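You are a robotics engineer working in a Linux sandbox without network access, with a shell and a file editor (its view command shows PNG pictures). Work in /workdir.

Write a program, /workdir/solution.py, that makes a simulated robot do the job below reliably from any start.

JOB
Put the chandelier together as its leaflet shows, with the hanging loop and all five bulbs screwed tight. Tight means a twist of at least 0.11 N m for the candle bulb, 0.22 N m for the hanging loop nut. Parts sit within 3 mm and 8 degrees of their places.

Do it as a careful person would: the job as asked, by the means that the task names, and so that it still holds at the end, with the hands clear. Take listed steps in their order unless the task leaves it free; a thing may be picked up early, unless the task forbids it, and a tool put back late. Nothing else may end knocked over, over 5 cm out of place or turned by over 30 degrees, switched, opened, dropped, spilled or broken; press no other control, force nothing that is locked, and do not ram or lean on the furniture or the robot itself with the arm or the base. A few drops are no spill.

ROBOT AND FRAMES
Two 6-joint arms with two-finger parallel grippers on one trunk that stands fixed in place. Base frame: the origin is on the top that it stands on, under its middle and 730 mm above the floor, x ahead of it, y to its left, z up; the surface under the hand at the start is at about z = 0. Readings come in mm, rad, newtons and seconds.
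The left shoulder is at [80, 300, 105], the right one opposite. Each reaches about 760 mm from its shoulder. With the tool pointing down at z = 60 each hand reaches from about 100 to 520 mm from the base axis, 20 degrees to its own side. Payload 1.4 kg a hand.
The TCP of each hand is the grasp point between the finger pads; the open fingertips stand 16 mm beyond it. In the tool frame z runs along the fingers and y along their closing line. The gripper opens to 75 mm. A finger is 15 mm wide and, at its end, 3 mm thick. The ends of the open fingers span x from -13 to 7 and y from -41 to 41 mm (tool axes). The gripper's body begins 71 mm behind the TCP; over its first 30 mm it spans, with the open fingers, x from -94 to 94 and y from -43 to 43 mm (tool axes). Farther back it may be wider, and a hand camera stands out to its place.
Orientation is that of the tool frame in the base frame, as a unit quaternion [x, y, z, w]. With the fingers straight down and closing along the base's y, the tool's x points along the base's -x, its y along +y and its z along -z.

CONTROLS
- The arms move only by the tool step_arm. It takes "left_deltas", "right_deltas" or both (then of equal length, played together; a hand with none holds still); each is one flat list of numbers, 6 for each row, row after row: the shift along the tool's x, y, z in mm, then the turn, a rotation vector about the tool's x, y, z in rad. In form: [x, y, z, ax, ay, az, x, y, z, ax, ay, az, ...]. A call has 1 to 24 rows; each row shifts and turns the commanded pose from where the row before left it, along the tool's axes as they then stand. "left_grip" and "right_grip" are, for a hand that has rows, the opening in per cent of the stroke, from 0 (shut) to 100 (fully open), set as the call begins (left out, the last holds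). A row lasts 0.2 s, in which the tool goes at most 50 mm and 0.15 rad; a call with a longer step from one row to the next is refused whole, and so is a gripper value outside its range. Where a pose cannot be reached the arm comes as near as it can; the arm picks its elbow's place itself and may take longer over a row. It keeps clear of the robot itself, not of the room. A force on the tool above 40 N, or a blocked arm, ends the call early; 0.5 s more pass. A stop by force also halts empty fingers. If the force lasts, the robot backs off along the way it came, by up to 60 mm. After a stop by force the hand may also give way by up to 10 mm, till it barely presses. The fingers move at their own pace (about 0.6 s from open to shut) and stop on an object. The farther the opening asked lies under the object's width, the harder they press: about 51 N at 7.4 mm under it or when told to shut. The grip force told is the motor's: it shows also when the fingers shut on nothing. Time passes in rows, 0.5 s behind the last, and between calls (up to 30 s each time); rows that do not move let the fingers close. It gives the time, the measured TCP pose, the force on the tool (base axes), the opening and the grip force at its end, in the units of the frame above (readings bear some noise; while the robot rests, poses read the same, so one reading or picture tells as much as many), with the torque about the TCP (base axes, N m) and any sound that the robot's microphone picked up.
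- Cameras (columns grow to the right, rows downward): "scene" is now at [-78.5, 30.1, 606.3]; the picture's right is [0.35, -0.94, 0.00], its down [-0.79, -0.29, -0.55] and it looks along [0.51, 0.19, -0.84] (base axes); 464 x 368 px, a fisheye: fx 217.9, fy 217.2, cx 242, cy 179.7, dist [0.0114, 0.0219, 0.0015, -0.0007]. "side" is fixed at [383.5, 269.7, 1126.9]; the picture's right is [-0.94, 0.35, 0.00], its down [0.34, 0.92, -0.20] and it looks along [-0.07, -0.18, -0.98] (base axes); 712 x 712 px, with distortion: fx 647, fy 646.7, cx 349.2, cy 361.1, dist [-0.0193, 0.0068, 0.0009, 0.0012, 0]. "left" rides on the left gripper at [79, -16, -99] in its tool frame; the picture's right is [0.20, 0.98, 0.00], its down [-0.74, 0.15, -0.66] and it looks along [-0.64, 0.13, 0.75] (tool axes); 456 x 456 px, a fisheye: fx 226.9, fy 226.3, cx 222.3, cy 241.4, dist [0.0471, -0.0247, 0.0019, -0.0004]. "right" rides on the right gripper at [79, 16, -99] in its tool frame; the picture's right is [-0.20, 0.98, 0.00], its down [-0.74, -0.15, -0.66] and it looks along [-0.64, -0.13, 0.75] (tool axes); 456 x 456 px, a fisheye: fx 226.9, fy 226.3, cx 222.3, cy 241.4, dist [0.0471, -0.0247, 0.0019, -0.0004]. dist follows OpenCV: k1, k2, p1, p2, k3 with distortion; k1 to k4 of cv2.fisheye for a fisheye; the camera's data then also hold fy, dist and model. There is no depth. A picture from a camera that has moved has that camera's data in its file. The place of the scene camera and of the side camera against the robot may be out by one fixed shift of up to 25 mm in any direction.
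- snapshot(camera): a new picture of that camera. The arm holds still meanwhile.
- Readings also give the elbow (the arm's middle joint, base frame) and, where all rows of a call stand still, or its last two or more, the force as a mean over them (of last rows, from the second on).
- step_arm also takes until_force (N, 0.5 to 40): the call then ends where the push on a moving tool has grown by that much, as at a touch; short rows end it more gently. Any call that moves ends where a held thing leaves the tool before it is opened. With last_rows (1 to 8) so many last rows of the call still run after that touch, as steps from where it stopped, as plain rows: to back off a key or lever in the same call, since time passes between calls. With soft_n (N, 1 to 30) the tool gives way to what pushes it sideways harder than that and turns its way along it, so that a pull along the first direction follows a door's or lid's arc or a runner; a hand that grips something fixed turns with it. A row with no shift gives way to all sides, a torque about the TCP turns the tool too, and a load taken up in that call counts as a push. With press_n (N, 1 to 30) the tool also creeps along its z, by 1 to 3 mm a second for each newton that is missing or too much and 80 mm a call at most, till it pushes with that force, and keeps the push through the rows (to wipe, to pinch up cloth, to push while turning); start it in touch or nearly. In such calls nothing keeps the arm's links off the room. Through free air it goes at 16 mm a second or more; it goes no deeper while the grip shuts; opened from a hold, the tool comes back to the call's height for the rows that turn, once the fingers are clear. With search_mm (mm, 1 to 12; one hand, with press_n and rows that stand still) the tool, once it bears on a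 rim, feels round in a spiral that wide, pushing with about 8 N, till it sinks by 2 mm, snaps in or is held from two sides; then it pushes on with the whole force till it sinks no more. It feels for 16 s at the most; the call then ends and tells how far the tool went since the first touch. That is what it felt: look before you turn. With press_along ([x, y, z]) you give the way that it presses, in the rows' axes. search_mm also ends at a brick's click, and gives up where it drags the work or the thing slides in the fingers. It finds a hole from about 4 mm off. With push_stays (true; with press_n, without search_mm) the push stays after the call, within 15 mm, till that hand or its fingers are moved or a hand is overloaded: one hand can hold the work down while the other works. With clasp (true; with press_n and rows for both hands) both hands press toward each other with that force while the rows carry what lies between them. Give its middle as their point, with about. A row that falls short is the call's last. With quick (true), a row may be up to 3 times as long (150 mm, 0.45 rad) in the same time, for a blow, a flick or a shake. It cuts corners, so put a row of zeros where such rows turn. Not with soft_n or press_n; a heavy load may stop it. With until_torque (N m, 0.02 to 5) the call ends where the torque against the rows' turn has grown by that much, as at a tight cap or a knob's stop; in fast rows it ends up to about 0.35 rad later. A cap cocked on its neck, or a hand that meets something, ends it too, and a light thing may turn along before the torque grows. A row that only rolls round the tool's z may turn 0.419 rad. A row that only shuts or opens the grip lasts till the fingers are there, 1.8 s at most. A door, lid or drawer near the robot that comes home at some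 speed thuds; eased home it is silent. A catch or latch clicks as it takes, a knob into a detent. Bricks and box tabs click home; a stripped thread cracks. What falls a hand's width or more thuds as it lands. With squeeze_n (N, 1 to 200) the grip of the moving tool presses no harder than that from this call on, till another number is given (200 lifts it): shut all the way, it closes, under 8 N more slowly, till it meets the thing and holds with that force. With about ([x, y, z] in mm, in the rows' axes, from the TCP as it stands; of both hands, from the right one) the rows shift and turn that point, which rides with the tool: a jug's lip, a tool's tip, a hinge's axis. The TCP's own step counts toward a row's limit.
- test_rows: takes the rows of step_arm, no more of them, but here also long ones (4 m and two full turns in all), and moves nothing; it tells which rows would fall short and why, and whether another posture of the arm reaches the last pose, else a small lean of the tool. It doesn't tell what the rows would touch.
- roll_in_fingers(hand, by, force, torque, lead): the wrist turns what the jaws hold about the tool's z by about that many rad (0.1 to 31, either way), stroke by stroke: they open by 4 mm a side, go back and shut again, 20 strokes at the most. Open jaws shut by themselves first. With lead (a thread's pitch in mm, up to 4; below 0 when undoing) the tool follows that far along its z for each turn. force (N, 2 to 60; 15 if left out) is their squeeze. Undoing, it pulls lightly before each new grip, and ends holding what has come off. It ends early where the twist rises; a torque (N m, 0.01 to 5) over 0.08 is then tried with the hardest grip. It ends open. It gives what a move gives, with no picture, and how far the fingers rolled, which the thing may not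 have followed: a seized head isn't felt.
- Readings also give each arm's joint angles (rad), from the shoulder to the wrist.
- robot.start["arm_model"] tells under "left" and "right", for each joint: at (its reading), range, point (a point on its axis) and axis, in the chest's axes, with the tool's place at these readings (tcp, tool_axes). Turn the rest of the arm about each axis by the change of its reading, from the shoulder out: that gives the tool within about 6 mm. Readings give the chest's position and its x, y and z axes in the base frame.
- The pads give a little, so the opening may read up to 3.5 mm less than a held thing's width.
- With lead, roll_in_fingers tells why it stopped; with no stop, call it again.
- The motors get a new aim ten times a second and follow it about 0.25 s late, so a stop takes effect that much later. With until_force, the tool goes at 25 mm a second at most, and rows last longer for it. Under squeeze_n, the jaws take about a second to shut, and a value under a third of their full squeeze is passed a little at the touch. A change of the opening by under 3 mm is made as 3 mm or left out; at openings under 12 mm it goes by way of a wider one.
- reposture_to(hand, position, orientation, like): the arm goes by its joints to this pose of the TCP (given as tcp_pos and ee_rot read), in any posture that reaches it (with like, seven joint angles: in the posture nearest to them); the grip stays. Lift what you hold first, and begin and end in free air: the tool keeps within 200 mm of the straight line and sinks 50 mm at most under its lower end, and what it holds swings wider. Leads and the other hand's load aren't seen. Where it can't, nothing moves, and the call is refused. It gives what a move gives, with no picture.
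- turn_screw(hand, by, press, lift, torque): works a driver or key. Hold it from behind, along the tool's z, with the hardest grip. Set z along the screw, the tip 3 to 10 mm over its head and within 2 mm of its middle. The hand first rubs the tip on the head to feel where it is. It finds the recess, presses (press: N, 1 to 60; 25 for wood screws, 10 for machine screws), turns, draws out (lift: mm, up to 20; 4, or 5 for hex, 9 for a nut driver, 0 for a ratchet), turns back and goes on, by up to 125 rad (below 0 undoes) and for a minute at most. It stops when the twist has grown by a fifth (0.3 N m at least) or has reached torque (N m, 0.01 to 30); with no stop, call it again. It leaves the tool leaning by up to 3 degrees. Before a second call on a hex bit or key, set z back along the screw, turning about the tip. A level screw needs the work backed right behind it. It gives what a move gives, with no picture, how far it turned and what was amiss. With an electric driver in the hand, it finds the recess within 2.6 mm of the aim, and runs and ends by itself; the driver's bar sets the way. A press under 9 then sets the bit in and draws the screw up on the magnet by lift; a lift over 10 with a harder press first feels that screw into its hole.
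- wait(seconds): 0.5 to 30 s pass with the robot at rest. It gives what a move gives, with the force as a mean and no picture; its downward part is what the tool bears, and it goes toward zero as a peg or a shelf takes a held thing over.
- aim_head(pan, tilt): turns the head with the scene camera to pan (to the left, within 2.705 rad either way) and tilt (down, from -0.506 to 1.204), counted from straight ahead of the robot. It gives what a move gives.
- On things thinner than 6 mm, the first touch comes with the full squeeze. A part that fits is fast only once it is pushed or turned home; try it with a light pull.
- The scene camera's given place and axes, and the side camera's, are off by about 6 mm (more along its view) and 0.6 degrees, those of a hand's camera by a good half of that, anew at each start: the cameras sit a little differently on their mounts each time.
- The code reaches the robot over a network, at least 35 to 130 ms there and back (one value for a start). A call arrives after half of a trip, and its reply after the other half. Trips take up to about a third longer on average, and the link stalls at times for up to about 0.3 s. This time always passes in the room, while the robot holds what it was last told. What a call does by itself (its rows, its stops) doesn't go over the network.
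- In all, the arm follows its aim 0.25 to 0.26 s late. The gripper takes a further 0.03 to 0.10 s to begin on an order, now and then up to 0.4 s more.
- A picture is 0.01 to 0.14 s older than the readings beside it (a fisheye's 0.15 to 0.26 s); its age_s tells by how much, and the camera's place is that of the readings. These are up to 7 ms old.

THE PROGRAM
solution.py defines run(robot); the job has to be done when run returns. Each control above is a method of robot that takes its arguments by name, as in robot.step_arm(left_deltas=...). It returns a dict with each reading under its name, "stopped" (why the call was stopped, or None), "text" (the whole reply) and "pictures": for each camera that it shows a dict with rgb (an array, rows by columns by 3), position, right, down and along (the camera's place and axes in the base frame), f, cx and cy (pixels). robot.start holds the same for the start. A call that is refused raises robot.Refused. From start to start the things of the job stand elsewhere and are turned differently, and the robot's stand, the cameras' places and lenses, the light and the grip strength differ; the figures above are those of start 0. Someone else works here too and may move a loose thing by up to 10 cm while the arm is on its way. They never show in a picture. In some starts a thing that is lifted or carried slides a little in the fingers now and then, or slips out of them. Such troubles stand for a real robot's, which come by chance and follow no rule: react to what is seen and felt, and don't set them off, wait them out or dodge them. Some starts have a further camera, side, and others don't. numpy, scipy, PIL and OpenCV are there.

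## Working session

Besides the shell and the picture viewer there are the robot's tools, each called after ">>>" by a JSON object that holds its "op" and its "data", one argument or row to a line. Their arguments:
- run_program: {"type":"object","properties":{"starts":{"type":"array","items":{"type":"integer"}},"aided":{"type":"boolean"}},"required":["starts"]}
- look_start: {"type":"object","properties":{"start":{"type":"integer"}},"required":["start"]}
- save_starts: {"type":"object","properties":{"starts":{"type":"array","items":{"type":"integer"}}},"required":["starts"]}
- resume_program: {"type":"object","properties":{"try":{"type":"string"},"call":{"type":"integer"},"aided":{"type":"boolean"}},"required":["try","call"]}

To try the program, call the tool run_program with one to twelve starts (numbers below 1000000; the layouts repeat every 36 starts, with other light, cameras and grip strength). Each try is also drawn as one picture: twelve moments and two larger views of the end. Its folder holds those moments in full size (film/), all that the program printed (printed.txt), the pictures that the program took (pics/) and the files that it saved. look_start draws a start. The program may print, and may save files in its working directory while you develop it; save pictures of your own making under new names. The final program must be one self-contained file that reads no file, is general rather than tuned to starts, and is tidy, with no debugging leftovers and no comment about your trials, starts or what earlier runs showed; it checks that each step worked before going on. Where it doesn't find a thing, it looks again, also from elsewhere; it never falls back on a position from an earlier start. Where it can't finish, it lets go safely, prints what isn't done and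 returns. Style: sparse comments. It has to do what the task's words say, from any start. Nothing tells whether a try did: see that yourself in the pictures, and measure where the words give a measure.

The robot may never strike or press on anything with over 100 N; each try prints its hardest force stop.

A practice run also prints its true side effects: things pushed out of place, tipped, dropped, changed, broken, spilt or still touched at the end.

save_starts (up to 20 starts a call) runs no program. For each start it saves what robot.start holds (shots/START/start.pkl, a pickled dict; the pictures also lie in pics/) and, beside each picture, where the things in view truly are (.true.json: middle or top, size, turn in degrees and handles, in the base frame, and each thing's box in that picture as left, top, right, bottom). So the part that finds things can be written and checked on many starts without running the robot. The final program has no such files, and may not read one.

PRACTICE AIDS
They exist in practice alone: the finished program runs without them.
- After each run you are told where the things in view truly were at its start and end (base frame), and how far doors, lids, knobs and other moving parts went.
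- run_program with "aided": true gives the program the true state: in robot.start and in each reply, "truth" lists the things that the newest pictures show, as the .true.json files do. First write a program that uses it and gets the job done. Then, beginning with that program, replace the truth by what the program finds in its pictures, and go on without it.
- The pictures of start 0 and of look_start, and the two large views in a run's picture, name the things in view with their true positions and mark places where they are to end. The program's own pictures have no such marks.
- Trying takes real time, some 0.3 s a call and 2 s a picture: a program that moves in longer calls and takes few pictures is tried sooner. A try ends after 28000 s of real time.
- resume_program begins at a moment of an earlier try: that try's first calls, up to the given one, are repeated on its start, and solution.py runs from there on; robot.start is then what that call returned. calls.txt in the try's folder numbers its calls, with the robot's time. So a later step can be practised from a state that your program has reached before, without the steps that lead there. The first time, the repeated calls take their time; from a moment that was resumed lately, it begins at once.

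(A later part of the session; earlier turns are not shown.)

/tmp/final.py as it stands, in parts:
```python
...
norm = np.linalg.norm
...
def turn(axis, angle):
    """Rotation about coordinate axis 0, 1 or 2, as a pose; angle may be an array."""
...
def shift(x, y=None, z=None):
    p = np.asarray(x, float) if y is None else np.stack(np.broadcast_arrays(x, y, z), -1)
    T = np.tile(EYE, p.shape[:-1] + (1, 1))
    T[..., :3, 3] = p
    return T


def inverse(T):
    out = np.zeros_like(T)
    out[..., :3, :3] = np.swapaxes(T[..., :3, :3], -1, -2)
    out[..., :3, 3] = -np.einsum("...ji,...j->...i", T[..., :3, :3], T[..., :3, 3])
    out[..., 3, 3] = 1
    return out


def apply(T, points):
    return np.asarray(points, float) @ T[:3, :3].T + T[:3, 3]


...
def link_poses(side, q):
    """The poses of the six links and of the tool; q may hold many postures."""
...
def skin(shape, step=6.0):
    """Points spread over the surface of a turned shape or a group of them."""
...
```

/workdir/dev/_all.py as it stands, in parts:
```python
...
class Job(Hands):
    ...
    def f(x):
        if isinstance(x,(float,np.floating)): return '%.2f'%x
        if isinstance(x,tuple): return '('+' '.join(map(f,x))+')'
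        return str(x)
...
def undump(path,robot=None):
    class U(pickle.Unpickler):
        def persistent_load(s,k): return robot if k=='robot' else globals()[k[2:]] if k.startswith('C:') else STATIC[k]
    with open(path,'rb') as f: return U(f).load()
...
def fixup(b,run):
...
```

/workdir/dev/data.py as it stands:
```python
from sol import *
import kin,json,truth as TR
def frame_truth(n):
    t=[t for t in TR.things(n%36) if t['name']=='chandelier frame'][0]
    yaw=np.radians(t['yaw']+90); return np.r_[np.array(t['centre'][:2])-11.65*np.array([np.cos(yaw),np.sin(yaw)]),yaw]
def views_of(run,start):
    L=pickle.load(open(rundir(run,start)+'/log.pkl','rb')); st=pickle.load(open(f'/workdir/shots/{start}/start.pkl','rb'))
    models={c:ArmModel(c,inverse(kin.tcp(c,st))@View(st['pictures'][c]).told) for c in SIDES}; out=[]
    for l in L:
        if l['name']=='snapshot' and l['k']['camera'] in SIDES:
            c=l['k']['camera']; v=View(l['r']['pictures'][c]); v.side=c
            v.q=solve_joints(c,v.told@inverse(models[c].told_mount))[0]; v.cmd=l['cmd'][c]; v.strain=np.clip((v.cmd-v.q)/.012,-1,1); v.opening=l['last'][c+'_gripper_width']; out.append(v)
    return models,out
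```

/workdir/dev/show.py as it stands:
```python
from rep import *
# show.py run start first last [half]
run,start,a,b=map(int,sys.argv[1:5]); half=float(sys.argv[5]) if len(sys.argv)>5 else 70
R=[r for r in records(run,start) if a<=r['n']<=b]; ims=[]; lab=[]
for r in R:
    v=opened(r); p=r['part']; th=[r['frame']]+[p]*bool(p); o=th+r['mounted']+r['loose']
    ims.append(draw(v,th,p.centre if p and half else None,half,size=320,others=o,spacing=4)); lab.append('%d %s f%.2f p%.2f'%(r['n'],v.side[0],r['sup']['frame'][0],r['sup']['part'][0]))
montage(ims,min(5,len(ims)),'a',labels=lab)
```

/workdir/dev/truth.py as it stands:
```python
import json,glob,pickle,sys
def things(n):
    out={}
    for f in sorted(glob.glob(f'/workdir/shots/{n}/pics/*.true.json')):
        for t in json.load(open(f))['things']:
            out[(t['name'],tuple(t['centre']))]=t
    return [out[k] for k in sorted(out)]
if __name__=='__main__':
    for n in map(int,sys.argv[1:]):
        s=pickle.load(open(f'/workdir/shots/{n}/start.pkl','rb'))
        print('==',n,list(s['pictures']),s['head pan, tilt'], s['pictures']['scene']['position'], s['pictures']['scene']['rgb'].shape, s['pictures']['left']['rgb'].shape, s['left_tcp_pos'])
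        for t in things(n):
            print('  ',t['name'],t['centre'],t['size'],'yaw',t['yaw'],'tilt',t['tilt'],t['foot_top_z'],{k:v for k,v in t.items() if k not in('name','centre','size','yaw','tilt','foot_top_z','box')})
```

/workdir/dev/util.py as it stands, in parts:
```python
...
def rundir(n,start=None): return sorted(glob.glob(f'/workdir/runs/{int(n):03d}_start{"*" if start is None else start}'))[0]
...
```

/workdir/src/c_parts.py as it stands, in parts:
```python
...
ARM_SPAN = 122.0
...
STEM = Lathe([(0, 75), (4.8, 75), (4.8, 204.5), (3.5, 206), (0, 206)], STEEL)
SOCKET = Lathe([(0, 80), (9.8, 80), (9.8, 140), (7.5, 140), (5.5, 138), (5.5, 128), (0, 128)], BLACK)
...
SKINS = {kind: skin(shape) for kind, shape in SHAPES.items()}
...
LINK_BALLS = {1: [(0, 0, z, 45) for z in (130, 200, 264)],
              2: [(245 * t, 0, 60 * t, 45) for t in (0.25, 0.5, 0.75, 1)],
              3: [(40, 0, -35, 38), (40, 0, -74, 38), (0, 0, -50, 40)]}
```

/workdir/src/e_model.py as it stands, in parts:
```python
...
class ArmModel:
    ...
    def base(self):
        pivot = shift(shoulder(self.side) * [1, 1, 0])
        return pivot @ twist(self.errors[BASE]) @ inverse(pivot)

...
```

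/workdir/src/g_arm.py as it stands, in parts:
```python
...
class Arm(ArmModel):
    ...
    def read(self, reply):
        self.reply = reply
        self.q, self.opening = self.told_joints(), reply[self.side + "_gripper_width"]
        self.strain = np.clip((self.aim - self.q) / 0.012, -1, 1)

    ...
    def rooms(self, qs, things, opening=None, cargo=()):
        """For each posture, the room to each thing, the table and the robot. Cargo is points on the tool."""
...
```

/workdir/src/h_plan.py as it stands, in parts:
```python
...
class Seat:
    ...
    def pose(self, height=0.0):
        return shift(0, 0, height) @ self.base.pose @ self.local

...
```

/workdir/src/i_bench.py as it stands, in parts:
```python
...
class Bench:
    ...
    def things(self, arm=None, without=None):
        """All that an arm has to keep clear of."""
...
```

>>> {"op": "run_program", "data": {
  "starts": [68,69,70,71,72,73]
}}

```text
start 68: the program ran to its end; ended at 2473 s after 1591 calls; force stops 0; side effects: none; picture: runs/034_start68/film.png
truly, at the start (base frame, mm): chandelier frame middle [397.0, -10.0, 115.0], turned -90.0 degrees; brass drip cup middle [485.0, 365.0, 27.0], turned -90.0 degrees; candle sleeve middle [280.0, 186.0, 40.0], turned -106.0 degrees; brass drip cup middle [485.0, 280.0, 27.0], turned -90.0 degrees; candle sleeve middle [291.0, 333.0, 40.0], turned -107.0 degrees; brass drip cup middle [485.0, 195.0, 27.0], turned -90.0 degrees; candle sleeve middle [143.0, 283.0, 12.0], turned -76.0 degrees; brass drip cup middle [400.0, 365.0, 27.0], turned -90.0 degrees; candle sleeve middle [348.0, 443.0, 12.0], turned 2.0 degrees; brass drip cup middle [400.0, 280.0, 27.0], turned -90.0 degrees; candle sleeve middle [199.0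, 203.0, 40.0], turned -52.0 degrees; brass column foot middle [161.0, -302.0, 8.0], turned 16.0 degrees; wooden column vase middle [171.0, -215.0, 25.0], turned 30.0 degrees; green column ball middle [308.0, -472.0, 17.0], turned -37.0 degrees; brass column neck middle [394.0, -409.0, 20.0], turned 5.0 degrees; candle bulb middle [576.0, -416.0, 16.0], turned 4.0 degrees
truly, at the end (base frame, mm): chandelier frame middle [392.0, -16.0, 115.0], turned -98.0 degrees; brass drip cup middle [500.0, -31.0, 99.0], turned -139.0 degrees; candle sleeve middle [501.0, -30.0, 123.0], turned -148.0 degrees; brass drip cup middle [403.0, -135.0, 99.0], turned -149.0 degrees; candle sleeve middle [403.0, -135.0, 123.0], turned 166.0 degrees; brass drip cup middle [292.0, 69.0, 99.0], turned -128.0 degrees; candle sleeve middle [292.0, 69.0, 123.0], turned 88.0 degrees; brass drip cup middle [432.0, 95.0, 99.0], turned -129.0 degrees; candle sleeve middle [273.0, -73.0, 123.0], turned 106.0 degrees; brass drip cup middle [273.0, -73.0, 99.0], turned -148.0 degrees; candle sleeve middle [433.0, 96.0, 123.0], turned -81.0 degrees; brass column foot middle [380.0, -14.0, 95.0], turned 106.0 degrees; wooden column vase middle [380.0, -14.0, 128.0], turned 114.0 degrees; green column ball middle [380.0, -15.0, 170.0], turned 21.0 degrees; brass column neck middle [380.0, -15.0, 194.0], turned 52.0 degrees; candle bulb middle [273.0, -73.0, 184.0], turned 6.0 degrees

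start 69: the program ran to its end; ended at 2835 s after 1772 calls; force stops 0; side effects: none; picture: runs/034_start69/film.png
truly, at the start (base frame, mm): chandelier frame middle [397.0, 140.0, 115.0], turned -90.0 degrees; brass drip cup middle [485.0, 515.0, 27.0], turned -90.0 degrees; candle sleeve middle [150.0, 457.0, 12.0], turned 84.0 degrees; brass drip cup middle [485.0, 430.0, 27.0], turned -90.0 degrees; candle sleeve middle [586.0, 400.0, 12.0], turned -93.0 degrees; brass drip cup middle [485.0, 345.0, 27.0], turned -90.0 degrees; candle sleeve middle [227.0, 326.0, 40.0], turned 102.0 degrees; brass drip cup middle [400.0, 515.0, 27.0], turned -90.0 degrees; candle sleeve middle [290.0, 361.0, 40.0], turned -60.0 degrees; brass drip cup middle [400.0, 430.0, 27.0], turned -90.0 degrees; candle sleeve middle [238.0, 160.0, 40.0], turned 121.0 degrees; brass column foot middle [527.0, -308.0, 8.0], turned 139.0 degrees; wooden column vase middle [527.0, -142.0, 37.0], turned -6.0 degrees; green column ball middle [154.0, -90.0, 18.0], turned 95.0 degrees; brass column neck middle [158.0, -188.0, 8.0], turned 144.0 degrees; candle bulb middle [304.0, -112.0, 29.0], turned -1.0 degrees
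truly, at the end (base frame, mm): chandelier frame middle [400.0, 141.0, 115.0], turned -89.0 degrees; brass drip cup middle [289.0, 212.0, 99.0], turned -141.0 degrees; candle sleeve middle [290.0, 68.0, 123.0], turned -129.0 degrees; brass drip cup middle [427.0, 25.0, 99.0], turned -163.0 degrees; candle sleeve middle [289.0, 211.0, 123.0], turned -13.0 degrees; brass drip cup middle [290.0, 68.0, 99.0], turned -151.0 degrees; candle sleeve middle [425.0, 257.0, 123.0], turned 53.0 degrees; brass drip cup middle [511.0, 142.0, 99.0], turned -156.0 degrees; candle sleeve middle [511.0, 141.0, 123.0], turned -119.0 degrees; brass drip cup middle [425.0, 257.0, 99.0], turned -121.0 degrees; candle sleeve middle [427.0, 25.0, 123.0], turned 80.0 degrees; brass column foot middle [388.0, 141.0, 95.0], turned 140.0 degrees; wooden column vase middle [389.0, 140.0, 128.0], turned 5.0 degrees; green column ball middle [388.0, 141.0, 170.0], turned 122.0 degrees; brass column neck middle [388.0, 140.0, 194.0], turned -89.0 degrees; candle bulb middle [427.0, 25.0, 184.0], turned -159.0 degrees
neck: the grip missed
sleeve: the sleeve doesn't lie as it seemed to

start 70: the program ran to its end; ended at 3759 s after 2305 calls; force stops 0; side effects: none; picture: runs/034_start70/film.png
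truly, at the start (base frame, mm): chandelier frame middle [397.0, 90.0, 115.0], turned -90.0 degrees; brass drip cup middle [485.0, 465.0, 27.0], turned -90.0 degrees; candle sleeve middle [241.0, 144.0, 40.0], turned 4.0 degrees; brass drip cup middle [485.0, 380.0, 27.0], turned -90.0 degrees; candle sleeve middle [218.0, 220.0, 40.0], turned 79.0 degrees; brass drip cup middle [485.0, 295.0, 27.0], turned -90.0 degrees; candle sleeve middle [314.0, 267.0, 40.0], turned 69.0 degrees; brass drip cup middle [400.0, 465.0, 27.0], turned -90.0 degrees; candle sleeve middle [365.0, 317.0, 40.0], turned 71.0 degrees; brass drip cup middle [400.0, 380.0, 27.0], turned -90.0 degrees; candle sleeve middle [245.0, 554.0, 12.0], turned 180.0 degrees; brass column foot middle [293.0, -117.0, 20.0], turned 46.0 degrees; wooden column vase middle [397.0, -303.0, 37.0], turned -92.0 degrees; green column ball middle [211.0, -82.0, 29.0], turned -34.0 degrees; brass column neck middle [432.0, -209.0, 20.0], turned 167.0 degrees; candle bulb middle [306.0, -250.0, 29.0], turned 180.0 degrees
truly, at the end (base frame, mm): chandelier frame middle [398.0, 89.0, 115.0], turned -90.0 degrees; brass drip cup middle [508.0, 89.0, 99.0], turned -141.0 degrees; candle sleeve middle [288.0, 18.0, 123.0], turned -35.0 degrees; brass drip cup middle [287.0, 17.0, 99.0], turned -150.0 degrees; candle sleeve middle [424.0, 205.0, 123.0], turned 67.0 degrees; brass drip cup middle [425.0, 205.0, 99.0], turned -96.0 degrees; candle sleeve middle [424.0, -26.0, 123.0], turned 34.0 degrees; brass drip cup middle [423.0, -26.0, 99.0], turned -168.0 degrees; candle sleeve middle [509.0, 89.0, 123.0], turned 31.0 degrees; brass drip cup middle [288.0, 162.0, 99.0], turned -130.0 degrees; candle sleeve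 middle [288.0, 161.0, 123.0], turned -171.0 degrees; brass column foot middle [386.0, 90.0, 95.0], turned 82.0 degrees; wooden column vase middle [386.0, 90.0, 128.0], turned -61.0 degrees; green column ball middle [386.0, 90.0, 170.0], turned 15.0 degrees; brass column neck middle [386.0, 90.0, 194.0], turned 174.0 degrees; candle bulb middle [508.0, 89.0, 184.0], turned -134.0 degrees
loop: no way to grip it and put it on
loop: the arm fell short
loop: the arm fell short
loop: the arm fell short
bulb: the fingers don't get to it
bulb: the fingers don't get to it

start 71: the program ran to its end; ended at 1848 s after 1170 calls; force stops 0; side effects: none; picture: runs/034_start71/film.png
truly, at the start (base frame, mm): chandelier frame middle [427.0, 97.0, 115.0], turned -2.0 degrees; brass drip cup middle [485.0, 465.0, 27.0], turned -90.0 degrees; candle sleeve middle [154.0, 526.0, 12.0], turned 50.0 degrees; brass drip cup middle [485.0, 380.0, 27.0], turned -90.0 degrees; candle sleeve middle [371.0, 307.0, 40.0], turned -86.0 degrees; brass drip cup middle [485.0, 295.0, 27.0], turned -90.0 degrees; candle sleeve middle [336.0, 416.0, 40.0], turned -68.0 degrees; brass drip cup middle [400.0, 465.0, 27.0], turned -90.0 degrees; candle sleeve middle [404.0, 255.0, 40.0], turned 127.0 degrees; brass drip cup middle [400.0, 380.0, 27.0], turned -90.0 degrees; candle sleeve middle [243.0, 166.0, 40.0], turned 131.0 degrees; brass column foot middle [391.0, -372.0, 8.0], turned -66.0 degrees; wooden column vase middle [297.0, -282.0, 37.0], turned 0.0 degrees; green column ball middle [303.0, -375.0, 17.0], turned 166.0 degrees; brass column neck middle [246.0, -140.0, 20.0], turned 0.0 degrees; candle bulb middle [384.0, -206.0, 29.0], turned -100.0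 degrees
truly, at the end (base frame, mm): chandelier frame middle [422.0, 111.0, 115.0], turned -8.0 degrees; brass drip cup middle [337.0, 11.0, 99.0], turned -160.0 degrees; candle sleeve middle [311.0, 152.0, 123.0], turned 159.0 degrees; brass drip cup middle [479.0, -8.0, 99.0], turned -130.0 degrees; candle sleeve middle [541.0, 121.0, 123.0], turned -118.0 degrees; brass drip cup middle [437.0, 219.0, 99.0], turned -111.0 degrees; candle sleeve middle [437.0, 219.0, 123.0], turned -105.0 degrees; brass drip cup middle [541.0, 120.0, 99.0], turned -136.0 degrees; candle sleeve middle [479.0, -8.0, 123.0], turned 101.0 degrees; brass drip cup middle [312.0, 152.0, 99.0], turned -131.0 degrees; candle sleeve middle [337.0, 10.0, 123.0], turned 110.0 degrees; brass column foot middle [421.0, 99.0, 95.0], turned 2.0 degrees; wooden column vase middle [297.0, -282.0, 37.0], turned 0.0 degrees; green column ball middle [303.0, -375.0, 17.0], turned 166.0 degrees; brass column neck middle [246.0, -140.0, 20.0], turned 0.0 degrees; candle bulb middle [478.0, -9.0, 184.0], turned -101.0 degrees
foot: out of reach
foot: out of reach
foot: out of reach
foot: out of reach
foot: out of reach
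[79 149s] FAILED 0 foot

start 72: the program ran to its end; ended at 2649 s after 1649 calls; force stops 0; side effects: none; picture: runs/034_start72/film.png
truly, at the start (base frame, mm): chandelier frame middle [397.0, 90.0, 115.0], turned -90.0 degrees; brass drip cup middle [485.0, 465.0, 27.0], turned -90.0 degrees; candle sleeve middle [201.0, 173.0, 40.0], turned 144.0 degrees; brass drip cup middle [485.0, 380.0, 27.0], turned -90.0 degrees; candle sleeve middle [227.0, 80.0, 40.0], turned -51.0 degrees; brass drip cup middle [485.0, 295.0, 27.0], turned -90.0 degrees; candle sleeve middle [196.0, 335.0, 40.0], turned 12.0 degrees; brass drip cup middle [400.0, 465.0, 27.0], turned -90.0 degrees; candle sleeve middle [310.0, 383.0, 40.0], turned -50.0 degrees; brass drip cup middle [400.0, 380.0, 27.0], turned -90.0 degrees; candle sleeve middle [274.0, 260.0, 40.0], turned -63.0 degrees; brass column foot middle [164.0, -73.0, 8.0], turned -172.0 degrees; wooden column vase middle [376.0, -356.0, 25.0], turned 25.0 degrees; green column ball middle [523.0, -361.0, 17.0], turned 171.0 degrees; brass column neck middle [233.0, -347.0, 8.0], turned 150.0 degrees; candle bulb middle [162.0, -235.0, 17.0], turned 127.0 degrees
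truly, at the end (base frame, mm): chandelier frame middle [400.0, 81.0, 115.0], turned -95.0 degrees; brass drip cup middle [415.0, -37.0, 99.0], turned -169.0 degrees; candle sleeve middle [284.0, 20.0, 123.0], turned 109.0 degrees; brass drip cup middle [436.0, 194.0, 99.0], turned -118.0 degrees; candle sleeve middle [509.0, 71.0, 123.0], turned -32.0 degrees; brass drip cup middle [509.0, 71.0, 99.0], turned -125.0 degrees; candle sleeve middle [296.0, 163.0, 123.0], turned -74.0 degrees; brass drip cup middle [296.0, 163.0, 99.0], turned -150.0 degrees; candle sleeve middle [415.0, -37.0, 123.0], turned -122.0 degrees; brass drip cup middle [284.0, 20.0, 99.0], turned -156.0 degrees; candle sleeve middle [436.0, 194.0, 123.0], turned -86.0 degrees; brass column foot middle [388.0, 82.0, 95.0], turned -43.0 degrees; wooden column vase middle [389.0, 82.0, 128.0], turned 168.0 degrees; green column ball middle [388.0, 82.0, 170.0], turned 41.0 degrees; brass column neck middle [388.0, 82.0, 194.0], turned -32.0 degrees; candle bulb middle [297.0, 163.0, 184.0], turned -38.0 degrees
neck: it is held the wrong way

start 73: the program ran to its end; ended at 2441 s after 1488 calls; force stops 0; side effects: none; picture: runs/034_start73/film.png
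truly, at the start (base frame, mm): chandelier frame middle [347.0, 140.0, 115.0], turned -90.0 degrees; brass drip cup middle [435.0, 515.0, 27.0], turned -90.0 degrees; candle sleeve middle [463.0, 574.0, 28.0], turned 56.0 degrees; brass drip cup middle [435.0, 430.0, 27.0], turned -90.0 degrees; candle sleeve middle [236.0, 315.0, 40.0], turned 76.0 degrees; brass drip cup middle [435.0, 345.0, 27.0], turned -90.0 degrees; candle sleeve middle [99.0, 461.0, 12.0], turned -86.0 degrees; brass drip cup middle [350.0, 515.0, 27.0], turned -90.0 degrees; candle sleeve middle [375.0, 325.0, 40.0], turned -35.0 degrees; brass drip cup middle [350.0, 430.0, 27.0], turned -90.0 degrees; candle sleeve middle [158.0, 365.0, 40.0], turned -104.0 degrees; brass column foot middle [413.0, -290.0, 17.0], turned 7.0 degrees; wooden column vase middle [92.0, -38.0, 18.0], turned -73.0 degrees; green column ball middle [257.0, -63.0, 29.0], turned -62.0 degrees; brass column neck middle [223.0, -125.0, 20.0], turned -54.0 degrees; candle bulb middle [70.0, -147.0, 17.0], turned -7.0 degrees
truly, at the end (base frame, mm): chandelier frame middle [339.0, 140.0, 115.0], turned -94.0 degrees; brass drip cup middle [449.0, 133.0, 99.0], turned -150.0 degrees; candle sleeve middle [449.0, 132.0, 123.0], turned -9.0 degrees; brass drip cup middle [357.0, 23.0, 99.0], turned -153.0 degrees; candle sleeve middle [357.0, 23.0, 123.0], turned -8.0 degrees; brass drip cup middle [374.0, 254.0, 99.0], turned -117.0 degrees; candle sleeve middle [224.0, 76.0, 123.0], turned -72.0 degrees; brass drip cup middle [224.0, 76.0, 99.0], turned 176.0 degrees; candle sleeve middle [374.0, 254.0, 123.0], turned -40.0 degrees; brass drip cup middle [235.0, 220.0, 99.0], turned -132.0 degrees; candle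 sleeve middle [234.0, 219.0, 123.0], turned -101.0 degrees; brass column foot middle [328.0, 141.0, 95.0], turned 121.0 degrees; wooden column vase middle [328.0, 141.0, 128.0], turned 132.0 degrees; green column ball middle [328.0, 140.0, 170.0], turned -31.0 degrees; brass column neck middle [328.0, 140.0, 194.0], turned 58.0 degrees; candle bulb middle [224.0, 77.0, 184.0], turned 7.0 degrees
```

```bash
cd /workdir; sh dev/lg 34 71 48 95 200; awk '$1>=66 && $1<=82' runs/034_start71/moves.txt | cut -c1-130
```

```text
[54 95s] guess ball 0.69 0.49 [ 297.21 -373.14 14.86]
[54 95s] guess foot 0.64 0.49 [ 384.39 -369.38 8.34]
[54 95s] guess bulb 0.63 0.70 [122.97 -96.3 16.97]
[54 95s] ends 0.86 0.50 [122.97 -96.3 16.97]
[54 95s] guess bulb 0.63 0.69 [ 153.68 -200.55 17.23]
[54 95s] ends 0.94 0.41 [ 153.68 -200.55 17.23]
[54 95s] guess vase 0.58 0.52 [ 289.49 -279.46 37.04]
[54 95s] guess neck 0.58 0.52 [ 239.57 -136.61 18.36]
[54 95s] guess bulb 0.57 0.67 [ 556.6 -303.21 16.76]
[54 95s] ends 0.79 0.49 [ 556.6 -303.21 16.76]
[54 95s] guess bulb 0.56 0.66 [ 634.11 -238.72 16.84]
[54 95s] ends 0.86 0.45 [ 634.11 -238.72 16.84]
[54 95s] guess bulb 0.56 0.69 [ 377.85 -202.69 28.6 ]
[54 95s] ends 0.90 0.39 [ 377.85 -202.69 28.6 ]
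[54 95s] guess loop 0.46 0.49 [ 389.47 -276.98 22.96]
[54 95s] guess sleeve 0.45 0.61 [148.76 530.16 11.53]
[54 95s] guess sleeve 0.40 0.62 [236.55 169.05 40.83]
[54 95s] guess sleeve 0.31 0.56 [398.27 257.5 41.12]
[54 95s] guess sleeve 0.31 0.49 [365.47 309.66 41.16]
[54 95s] guess sleeve 0.29 0.43 [330.83 418.88 40.69]
[54 95s] found {}
[54 95s] checkpoint SEAT 0 foot cpu 16
[58 113s] inspect foot 0.86 [ 0.55 -0.11 -0.05 0. 0.03 -0.85] 0.81
[58 113s] PICK foot right 5.03 direct 0 [ 385.11 -369.35 8.3 ] 45.00
[60 123s] take 14 [-0.21 0.29 0.03 -0. 0.01 0. ]
[62 125s] retry part (0.13 35) (0.14 36)
[62 125s] take 0 [ 0.07 0. -0.06 0. -0. 0. ]
[64 126s] grasp error [ 1.98 0.52 0.29 -0.01 -0.01 0.01]
[66 128s] grasp error [-0.78 -0.06 -0.18 0.01 -0.01 0.01]
[67 129s] width 51.50 54
[69 132s] in hand [-0.43 0.56 0.67 0.01 0.01 0. ]
[69 132s] put on 4.00 release 35.70
[71 140s] watch 230.00
[73 140s] refind [np.float64(0.6179675203307499), np.float64(0.5941170323836176)] 0.39 0.40 [-0.04 -0.01 0.09 0. 0. -0. ]
[73 140s] enter [ 0.03 3.24 -15.77] [20.1 -7.31] [420.99 88.12 0.27]
[76 145s] refind [np.float64(0.20545291785291034), np.float64(0.19817876428568584)] 0.15 0.33 [ 1.07 -0.4 0.35 -0.01 -0.1 0.01]
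[76 145s] enter [-0.75 0.38 -5.32] [-74.11 42.38] [421.03 88.15 0.27]
[79 149s] enter [-0.04 0.67 -2.07] [-23.13 26.26] [421.03 88.13 0.27]
[79 149s] TROUBLE out of reach
[79 149s] TROUBLE out of reach
[79 149s] TROUBLE out of reach
[79 149s] TROUBLE out of reach
[79 149s] TROUBLE out of reach
[79 149s] FAILED 0 foot
[84 160s] checkpoint SEAT 5 cup cpu 30
[84 160s] PICK cup left 0.30 direct 0 [395.27 468.21 27. ] 37.50
[86 163s] take 14 [ 0.26 0.95 0.06 0. -0. -0. ]
[88 164s] take 0 [-0.02 -0.03 0.01 0. -0. 0. ]
[90 166s] grasp error [ 0.61 -2.66 -1.47 -0. 0. -0. ]
[92 167s] grasp error [-0.78 -0.28 0.42 0.01 0. 0.01]
[93 170s] width 49.40 52
[95 172s] in hand [-0.57 -0.45 0.77 0.01 0.01 0.01]
[95 172s] put on 0.00 release 0.00
  68 r v15 F| q -0.34 -0.18  0.84 -1.36  0.36  0.40 | go     0   -98  -110   207    -0    -0 | miss    -1    10     0     6    -1 
  70 r v30 F| q  0.82  0.66 -1.01 -0.42 -0.02 -0.03 | go  1168   823 -1846   930  -380  -425 | miss    -0     0    11     6   -13 
  71 l v40 F| q -0.00  0.14 -0.20 -0.63 -0.51 -0.51 | go  -263   629  -298  -315  -520  -514 | miss    -3    -5    16   -12    37 
  74 r v15 F| q  0.83  0.59 -0.83 -0.53 -0.03 -0.04 | go     2   -72   175  -123     4    -7 | miss    -2    18   -34    30     1 
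  77 r v12 F| q  0.82  0.73 -1.09 -0.34 -0.01  0.01 | go     0   115  -218   160    16    43 | miss     3     9   -12    -2    -8 
  80 r v15 c| q  0.83  0.74 -1.11 -0.34 -0.02  0.01 | go    -0    -0     0    -0     0     0 | miss     0    -3     7    -1    -2 
  82 l v40 F| q  0.25 -0.49  0.09 -0.32  0.01  0.01 | go   251  -619   279   320   487   525 | miss     8     3   -11     3    -2 
```

```bash
cd /workdir && grep "TROUBLE\|PICK\|TEXT\|inspect\|STOPPED" runs/034_start70/log.txt | cut -c1-210; grep -c . runs/034_start70/log.txt
```

```text
[58 111s] inspect foot 1.05 [ 0.01 -0.56  1.55 -0.02 -0.01 -0.  ] 0.35
[58 111s] PICK foot right 3.51 direct 0 [ 296.86 -109.67   20.16] 52.50
[140 195s] inspect vase 1.27 [-0.03  0.08  0.12  0.   -0.   -0.68] 0.24
[140 195s] PICK vase right 0.59 direct 0 [ 404.84 -293.84   37.6 ] 52.50
[190 257s] inspect ball 1.09 [ 1.09  0.05 -1.19 -0.03 -0.01 -0.17] 1.02
[190 257s] PICK ball left 0.31 direct 0 [213.11 -76.8   28.78] 37.50
[232 314s] inspect neck 0.93 [ 0.43  0.08 -0.46 -0.   -0.02  0.06] 1.01
[232 314s] PICK neck right 2.71 direct 0 [ 437.81 -198.7    19.57] 45.00
[266 358s] inspect loop 0.49 [ 0.55  0.41  0.19  0.   -0.01 -0.  ] 93.01
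[266 358s] PICK loop right 30.33 push 0 [ 175.18 -242.74   12.68] -115.19
[329 470s] inspect loop 0.48 [-0.55 -0.15  2.11 -0.12  3.09  0.11] 90.65
[329 470s] PICK loop right 31.43 push 0 [ 147.48 -272.19   14.72] 51.20
[388 579s] inspect loop 0.44 [-0.2   0.01  1.69 -0.09  3.11  0.13] 92.14
[388 579s] PICK loop right 31.53 push 0 [ 147.64 -271.78   13.74] 54.06
[448 695s] inspect loop 0.38 [-0.61  0.52 -0.79  0.02 -0.03 -0.01] 93.46
[448 695s] TROUBLE no way to grip it and put it on
[509 812s] inspect loop 0.36 [-0.64  0.54  0.22  0.02 -0.04  0.01] 93.01
[509 812s] PICK loop right 32.53 push 0 [ 121.07 -240.16   12.35] 54.25
[573 930s] inspect loop 0.44 [-3.31 -0.32  2.05 -0.22 -2.97 -0.7 ] 104.40
[573 930s] PICK loop right 12.19 relay 0 [ 127.88 -246.65   11.64] -135.00
[578 947s] TEXT right hand out of reach, approached as far as the arm can: row 2 (row 2: the arm would meet the robot's body; short by 7.0 mm and 0.0 rad)
[578 947s] TROUBLE the arm fell short
[633 1048s] inspect loop 0.43 [-0.09 -0.    0.43  0.01  0.09  0.02] 104.36
[633 1048s] PICK loop right 2.95 push 0 [ 127.83 -246.42   10.91] 78.43
[634 1064s] TEXT right hand out of reach, approached as far as the arm can: row 23 (row 23: the arm would meet the robot's body; short by 12.0 mm and 0.087 rad)
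[634 1064s] TROUBLE the arm fell short
[696 1175s] inspect loop 0.43 [-0.24  0.2   0.33  0.01  0.05 -0.01] 104.39
[696 1175s] PICK loop right 4.44 push 0 [ 127.44 -246.34   11.38] 78.64
[697 1191s] TEXT right hand out of reach, approached as far as the arm can: row 23 (row 23: the arm would meet the robot's body; short by 9.0 mm and 0.052 rad)
[697 1191s] TROUBLE the arm fell short
[756 1300s] inspect loop 0.47 [ 0.61 -0.04  1.27  0.01  0.05 -0.  ] 103.98
[756 1300s] PICK loop right 5.93 push 0 [ 128.06 -246.7    11.74] 77.76
[816 1425s] inspect loop 0.45 [ 0.37 -0.44  1.29 -0.61  2.95  0.89] 106.92
[816 1425s] PICK bulb right 3.51 relay 0 [142.14 -88.72  17.24] 112.50
[835 1466s] inspect loop 0.44 [-0.67  0.44 -0.41 -0.02  0.02  0.01] 106.21
[835 1466s] PICK loop right 1.93 push 0 [ 135.21 -213.31   11.42] 124.74
[842 1484s] TEXT right hand out of reach, approached as far as the arm can: row 1 (row 1: the arm would meet the robot's body; short by 3.0 mm and 0.017 rad)
[899 1580s] inspect loop 0.57 [-0.06  1.09  0.21  0.01  0.01 -0.01] 103.02
[899 1580s] PICK loop right 5.65 direct 0 [ 142.44 -173.38   11.23] 75.00
[1066 1863s] PICK cup left 0.30 direct 0 [474.62 477.41  26.92] 37.50
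[1109 1907s] PICK cup left 0.30 direct 0 [388.94 475.25  26.88] 37.50
[1145 1949s] PICK cup left 0.30 direct 0 [478.33 307.01  27.08] 22.50
[1183 1989s] PICK cup left 0.30 direct 0 [476.62 392.17  26.76] 22.50
[1219 2030s] PICK cup left 0.30 direct 0 [391.39 390.06  26.71] 15.00
[1261 2073s] PICK sleeve left 0.45 direct 0 [357.81 326.08  40.5 ] 37.50
[1306 2120s] PICK sleeve left 0.45 direct 0 [308.02 274.79  40.57] 30.00
[1342 2163s] PICK sleeve left 0.47 direct 0 [212.89 225.3   40.71] 22.50
[1378 2204s] PICK sleeve left 0.52 direct 0 [237.93 149.76  40.82] 45.00
[1418 2253s] PICK sleeve left 1.45 direct 0 [230.75 559.57  12.69] -75.00
[1451 2292s] PICK bulb right 5.29 direct 0 [ 312.63 -242.96   29.3 ] 60.00
[1680 2633s] TEXT left hand out of reach, approached as far as the arm can: row 1 (row 1: the arm can't take that pose from this posture; short by 0.0 mm and 0.052 rad)
[1681 2635s] PICK bulb right 1.04 direct 0 [262.97 -61.33  28.9 ] 75.00
[1684 2641s] TEXT the right forearm leant on something, up to 8 N
[1686 2642s] TEXT the right forearm leant on something, up to 14 N
[1688 2644s] TEXT the right forearm leant on something, up to 16 N
[1690 2645s] TEXT the right forearm leant on something, up to 14 N
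[1692 2646s] TEXT the right forearm leant on something, up to 12 N
[1694 2647s] TEXT the right forearm leant on something, up to 12 N
[1694 2647s] TROUBLE the fingers don't get to it
[1695 2648s] TEXT the right forearm leant on something, up to 12 N
[1696 2650s] TEXT the right forearm leant on something, up to 12 N
[1749 2741s] PICK bulb right 1.09 direct 0 [262.81 -61.4   28.79] 75.00
[1754 2752s] TEXT the right forearm leant on something, up to 15 N
[1756 2753s] TEXT the right forearm leant on something, up to 16 N
[1758 2754s] TEXT the right forearm leant on something, up to 16 N
[1760 2756s] TEXT the right forearm leant on something, up to 14 N
[1762 2757s] TEXT the right forearm leant on something, up to 13 N
[1762 2757s] TROUBLE the fingers don't get to it
[1763 2758s] TEXT the right forearm leant on something, up to 13 N
[1764 2760s] TEXT the right forearm leant on something, up to 13 N
[1814 2848s] PICK bulb right 1.74 direct 0 [262.61 -61.7   29.17] 82.50
[1937 3066s] PICK bulb right 5.39 relay 0 [ 590.83 -232.88   17.86] 127.50
[1955 3102s] PICK bulb left 1.01 direct 0 [237.85 264.03  29.69] 60.00
[2033 3254s] STOPPED step_arm stopped in row 5 (left hand): the torque grew by the amount asked; the commanded pose is now the measured one
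[2074 3320s] PICK bulb right 1.97 direct 0 [ 581.49 -177.77   16.95] 97.50
[2171 3509s] PICK bulb right 3.15 relay 0 [ 564.98 -371.84   18.04] -45.00
[2195 3549s] PICK bulb left 0.11 direct 0 [ 415.08 -154.48   63.02] 45.00
[2271 3698s] STOPPED step_arm stopped in row 5 (left hand): the torque grew by the amount asked; the commanded pose is now the measured one
943
```

```bash
cd /workdir && grep -c "leant" runs/0[23]*/log.txt | grep -v ":0"; awk '$1>=1680 && $1<=1698 || $1>=1749 && $1<=1766 || $1>=1814 && $1<=1824' runs/034_start70/moves.txt | cut -c1-55,95-180,205-; cd dev; python3 show.py 34 70 1681 1690 2>&1 | tail -1
```

```text
runs/022_start33/log.txt:12
runs/034_start68/log.txt:3
runs/034_start69/log.txt:1
runs/034_start70/log.txt:15
1681 l v20 F| q -0.28  0.37 -0.40 -0.72 -0.53 -0.47 | g miss     7     3    -4     7     0    -1 | lag     5    28   -19    25   -21   -17 |  mm [ 1.   3.4 -0.8] [-10.1, 1.6, -6.4]
1682 r v42 F| q  0.60  0.47 -0.02 -0.24  0.34 -0.55 | g miss    -8     1    -9    14    -8    11 | lag    10    22   -15    17    19   -16 |  mm [ 1.8 -3.6  1.6] [-5.9, -4.2, -1.2]
1684 r v15 F| q  0.60  0.49  0.06 -0.35  0.34 -0.56 | g miss     2     0   -10    14     2    -2 | lag     9    23    23   -30    16   -13 |  mm [-0.9  0.7  2.7] [1.7, 0.4, 4.1]
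1686 r v15 c| q  0.60  0.52  0.08 -0.39  0.34 -0.55 | g miss     7   -31   -12     8    -1     2 | lag   -14    54    31   -33    17    11 |  mm [ 1.4  3.3 11.3] [-2.1, 0.9, 6.9]
1688 r v12 c| q  0.60  0.52  0.07 -0.38  0.34 -0.54 | g miss     2   -39     0    -4     0     0 | lag   -14    70    29   -28    17    12 |  mm [ 2.1  2.3 10.8] [-5.2, -1.6, 7.0]
1690 r v12 c| q  0.60  0.52  0.08 -0.39  0.34 -0.55 | g miss     4   -35    -6     0     2     2 | lag   -18    66    33   -28    15   -15 |  mm [ 2.2  3.2 11.1] [-4.6, 0.2, 8.0]
1692 r v12 c| q  0.60  0.52  0.08 -0.39  0.34 -0.55 | g miss     5   -35    -7     0    -0    -2 | lag   -20    66    34   -28    15   -12 |  mm [ 2.1  3.5 11.2] [-5.0, -0.6, 7.8]
1694 r v12 c| q  0.60  0.52  0.08 -0.39  0.34 -0.55 | g miss     5   -35    -8     1    -0    -0 | lag   -21    66    35   -28    15   -12 |  mm [ 2.2  3.5 11.2] [-4.6, 0.9, 6.9]
1696 r v20 F| q  0.60  0.45 -0.04 -0.23  0.34 -0.56 | g miss   -13     1     8    -9     1    -3 | lag    -5   -23   -23    29   -16    15 |  mm [ 2.9 -2.7 -2.4] [-0.8, 0.1, -3.3]
1697 l v40 F| q  0.26 -0.49  0.09 -0.32 -0.00 -0.00 | g miss    -5   -14    10    -2     8    10 | lag     7    -5    14    27    21    16 |  mm [-2.5 -1.1 -0.1] [2.6, -0.9, 4.7]
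1698 r v40 F| q -0.27 -0.50  0.10 -0.33  0.00  0.00 | g miss    -7   -13    18   -10     3    -4 | lag    -6    -1    11   -20   -17    15 |  mm [-1.4 -0.6 -2. ] [2.4, 0.4, 5.0]
1749 r v40 F| q -0.27 -0.50  0.10 -0.33  0.00  0.00 | g miss    -2    -3    -6     5    -3    -8 | lag    -5    -5    19    20   -14    -9 |  mm [-1.3 -0.3  1.9] [2.1, 0.7, 4.6]
1750 r v42 F| q  0.60  0.47 -0.02 -0.24  0.34 -0.55 | g miss    -5    -3     3    -0    -8     1 | lag     8    24   -18    22    20   -12 |  mm [ 1.3 -2.4 -0.2] [-6.9, -4.5, -1.7]
1752 r v15 F| q  0.60  0.50  0.05 -0.34  0.34 -0.55 | g miss    -2    -8     1     4     1     3 | lag    10    27    17   -24    17     9 |  mm [-0.3 -0.7  2.5] [0.7, -2.0, 3.7]
1754 r v15 c| q  0.60  0.52  0.08 -0.38  0.34 -0.55 | g miss     0   -30   -15    17    -2     1 | lag    10    54    32   -40   -15   -13 |  mm [ 2.2  1.3 12.2] [1.1, -1.1, 7.4]
1756 r v12 c| q  0.60  0.53  0.06 -0.37  0.34 -0.56 | g miss    -1   -41    -1    -1     0    -2 | lag    13    73    31   -37   -15   -11 |  mm [ 2.7  1.6 11.7] [-3.6, -4.6, 7.3]
1758 r v12 c| q  0.60  0.53  0.06 -0.37  0.34 -0.56 | g miss    -2   -40    -2     1    -1    -4 | lag    15    71    31   -37   -13    15 |  mm [ 2.8  1.3 11.6] [-1.4, -2.9, 7.8]
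1760 r v12 c| q  0.60  0.53  0.06 -0.37  0.34 -0.56 | g miss    -3   -39    -1     1    -2     1 | lag    16    71    31   -37   -11    15 |  mm [ 2.8  0.7 11.4] [-0.8, -2.1, 7.5]
1762 r v12 c| q  0.60  0.53  0.06 -0.37  0.34 -0.56 | g miss    -3   -39    -2     2    -1     1 | lag    17    70    31   -37   -11    15 |  mm [ 2.9  0.7 11.4] [-0.4, -1.3, 7.7]
1764 r v20 F| q  0.60  0.45 -0.05 -0.22  0.34 -0.55 | g miss    -1     6    -2    -0    -3     8 | lag    -7   -27   -16    23   -14     6 |  mm [ 0.9 -0.7 -1.7] [-0.9, 1.9, -3.9]
1765 r v40 F| q -0.27 -0.50  0.10 -0.33  0.00  0.00 | g miss    -3   -10     8    -1     1     1 | lag    -5    -4    13   -22   -17    12 |  mm [-1.9 -0.1 -0.5] [1.4, 2.3, 4.1]
1766 l v42 F| q -0.78 -0.48  0.06 -0.36 -0.08  0.02 | g miss   -21    -9     5     5    11     8 | lag     2    12   -20   -29   -26    13 |  mm [-4.7 -0.2 -0.4] [-1.0, 2.6, -4.7]
1814 r v40 F| q -0.27 -0.50  0.10 -0.33  0.00  0.00 | g miss    11    -7    10    -9   -13    -8 | lag   -11    -5    12    26   -11    16 |  mm [ 0.3  0.7 -0.7] [3.8, 1.4, 4.6]
1815 r v42 F| q  0.62  0.37  0.05 -0.33  0.27 -0.61 | g miss    -3     3    -4    44    -2    -2 | lag     9    21   -14   -18    16   -13 |  mm [-6.4 -5.7  2.4] [-5.8, -4.3, -1.8]
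1817 r v15 F| q  0.62  0.40  0.12 -0.43  0.28 -0.60 | g miss    -3     1    -8    -3     1     6 | lag    11    22    20   -22    15     8 |  mm [3.  1.1 1.2] [-0.1, -0.8, 3.1]
1819 r v15 c| q  0.62  0.42  0.16 -0.48  0.28 -0.61 | g miss    -2     1    -4     1    -4     1 | lag    13    21    20   -24   -12   -15 |  mm [ 1.5 -0.6  0. ] [1.0, -0.1, 4.5]
1822 r v15 F| q  0.62  0.38  0.04 -0.33  0.27 -0.60 | g miss    -8    12   -11    14    -2     9 | lag    -3   -28   -11    16   -14     6 |  mm [ 1.7 -2.4 -0.5] [-1.3, 1.2, -4.0]
1824 r v30 F| q  0.29  0.23  0.19 -1.51  1.28  0.47 | g miss    -4     1    -5    11    -2    10 | lag     9    23    18   -26    16     9 |  mm [ 1.6 -1.5  0.1] [0.8, -1.4, 2.3]
```

View /workdir/runs/034_start70/film.png

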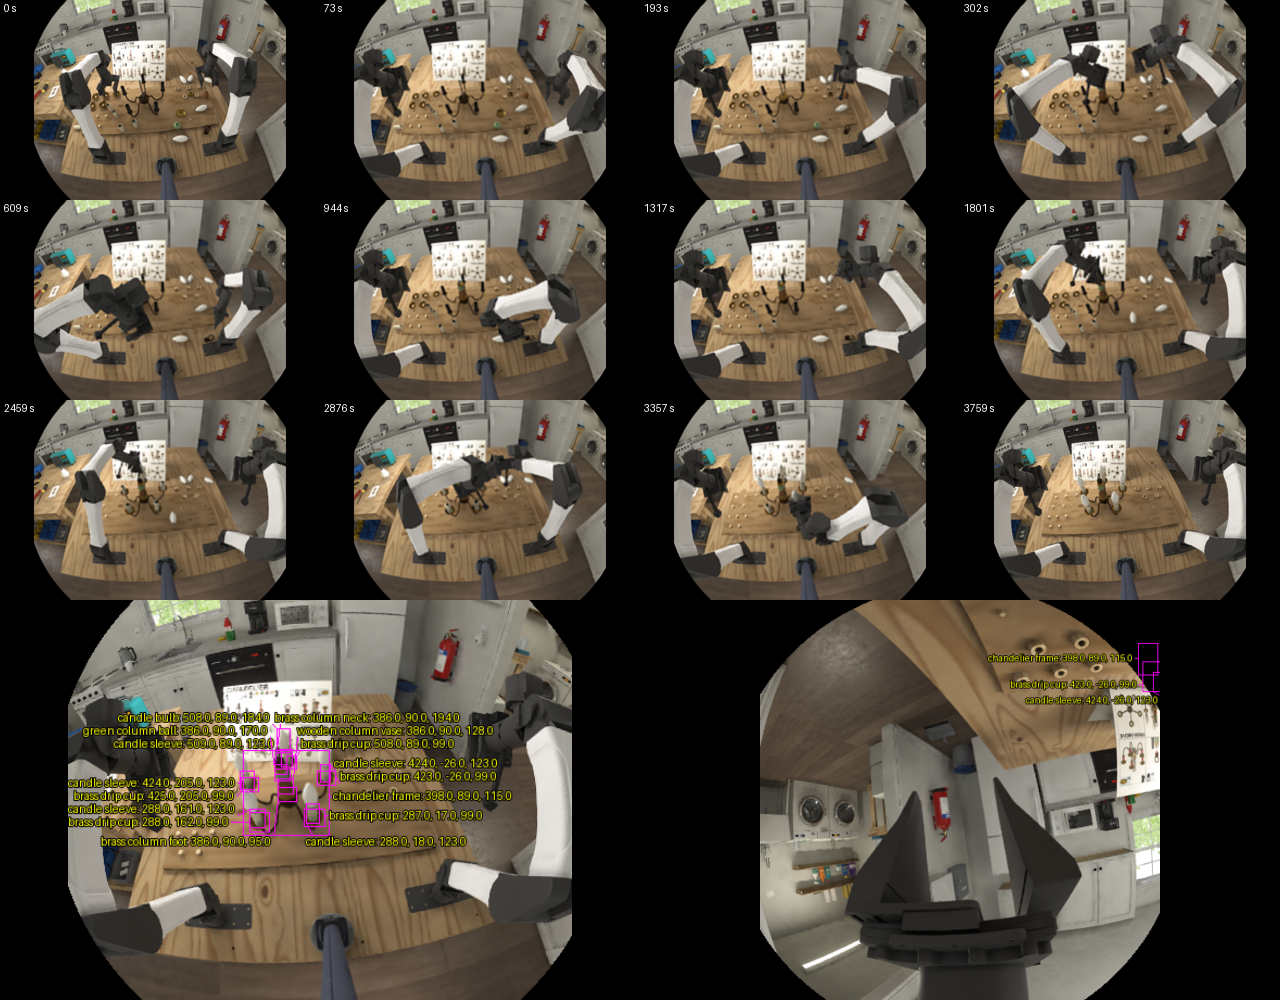

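```bash
cd /workdir/dev && cat > t88.py <<'EOF'
import os; os.environ['OPENBLAS_NUM_THREADS']='1'
from rep import *
import re
def tq(b,side):
    q=np.array(eval(re.search(side+r'_joint angles: (\[.*?\])',b).group(1)))[[0,1,3,4,5,6]]-np.r_[0,0,1,1,1,0]*np.pi/2
    return q*([-1,1,1,1,1,1] if side=='left' else [1,1,1,1,-1,-1])
for run,s in ((22,33),(34,68),(34,69),(34,70)):
    d=rundir(run,s); cks=sorted(int(f.split('_')[-1][:-4]) for f in glob.glob(d+'/ck_*.pkl')); lastn=-99
    for t in re.split(r'\n(?=\d+ step_arm)',open(d+'/texts.txt').read()):
        m=re.search(r'the (left|right) (\w+) leant.*',t)
        if not m: continue
        n=int(t.split()[0])
        if n<lastn+4: continue
        lastn=n
        b=fixup(undump(d+'/ck_%d.pkl'%max(c for c in cks if c<n)),'%03d'%run); side=m[1]; a=b.arms[side]; a.q=tq(t,side)
        P=a.base@np.array(link_poses(side,a.posture)); pts=[];names=[]
        for th in b.loose+list(b.est.mounted): x=apply(th.pose,SKINS[th.kind]); pts+=list(x); names+=[th.kind]*len(x)
        x=np.vstack([apply(b.frame.pose@turn(2,k*.4*np.pi)@shift(ARM_SPAN,0,0),skin(SOCKET)) for k in range(5)]+[apply(b.frame.pose,skin(STEM))]); pts+=list(x); names+=['frame']*len(x)
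        pts=np.array(pts); out=[]
        for k,B in LINK_BALLS.items():
            L=apply(inverse(P[k]),pts); B=np.array(B); g=(norm(L[:,None]-B[:,:3],axis=-1)-B[:,3]).min(1); out.append((g.min().round(),k,names[g.argmin()],L[g.argmin()].round()))
        th=b.things(a); R=a.rooms(a.posture,th)[0]
        print(run,s,n,m[0][4:],a.posture,min(out,key=lambda o:o[0]),[(th[i].kind if i<len(th) else i-len(th),round(R[i])) for i in np.flatnonzero(R<15)])
EOF
python3 t88.py
```

```text
22 33 1346 right forearm leant on something, up to 7 N [ 0.77  0.49 -0.12 -0.35 -0.51  1.53] (np.float64(20.0), 3, 'bulb', array([ 92., -18., -93.])) []
22 33 1350 right forearm leant on something, up to 15 N [ 0.81  0.53 -0.07 -0.41 -0.5   1.5 ] (np.float64(15.0), 3, 'bulb', array([ 83., -31., -80.])) [('cup', 13)]
22 33 1354 right forearm leant on something, up to 6 N [ 0.8   0.54 -0.08 -0.41 -0.49  1.49] (np.float64(13.0), 3, 'bulb', array([ 83., -27., -79.])) [('cup', 11), ('bulb', 14)]
22 33 1358 right forearm leant on something, up to 8 N [ 0.8   0.54 -0.08 -0.41 -0.5   1.49] (np.float64(12.0), 3, 'bulb', array([ 83., -26., -79.])) [('cup', 11), ('bulb', 13)]
22 33 1362 right forearm leant on something, up to 8 N [ 0.77  0.54 -0.08 -0.4  -0.48  1.49] (np.float64(8.0), 3, 'bulb', array([ 81., -19., -78.])) [('cup', 10), ('bulb', 8)]
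22 33 1366 right forearm leant on something, up to 6 N [ 0.79  0.56 -0.06 -0.43 -0.49  1.47] (np.float64(6.0), 3, 'bulb', array([ 79., -21., -76.])) [('cup', 8), ('bulb', 6)]
34 68 72 right forearm leant on something, up to 11 N [ 0.44  0.33  0.28 -0.43  0.13 -0.43] (np.float64(13.0), 3, 'frame', array([  82.,    8., -101.])) [('frame', 5), ('slab', 11)]
34 69 1522 right forearm leant on something, up to 8 N [ 0.83  0.57 -0.1  -0.35 -0.63  1.41] (np.float64(24.0), 3, 'bulb', array([ 84., -44., -77.])) []
34 70 1684 right forearm leant on something, up to 8 N [ 0.61  0.49  0.05 -0.33  0.34 -0.56] (np.float64(20.0), 3, 'sleeve', array([ 91.,  14., -98.])) [('bulb', 7)]
34 70 1688 right forearm leant on something, up to 16 N [ 0.6   0.49  0.07 -0.39  0.34 -0.54] (np.float64(19.0), 3, 'sleeve', array([ 89.,  18., -97.])) [('bulb', 6), ('cup', 15)]
34 70 1692 right forearm leant on something, up to 12 N [ 0.6   0.49  0.07 -0.39  0.34 -0.56] (np.float64(19.0), 3, 'sleeve', array([ 89.,  18., -97.])) [('bulb', 5), ('cup', 14)]
34 70 1696 right forearm leant on something, up to 12 N [ 0.59  0.45 -0.04 -0.24  0.34 -0.56] (np.float64(49.0), 3, 'sleeve', array([  96.,   22., -137.])) []
34 70 1754 right forearm leant on something, up to 15 N [ 0.6   0.49  0.06 -0.37  0.34 -0.56] (np.float64(19.0), 3, 'sleeve', array([ 89.,  17., -96.])) [('bulb', 6), ('cup', 14)]
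34 70 1758 right forearm leant on something, up to 16 N [ 0.6   0.49  0.06 -0.37  0.34 -0.56] (np.float64(18.0), 3, 'sleeve', array([ 89.,  17., -96.])) [('bulb', 6), ('cup', 14)]
34 70 1762 right forearm leant on something, up to 13 N [ 0.6   0.49  0.06 -0.37  0.33 -0.56] (np.float64(18.0), 3, 'sleeve', array([ 89.,  17., -96.])) [('bulb', 7), ('cup', 14)]
```

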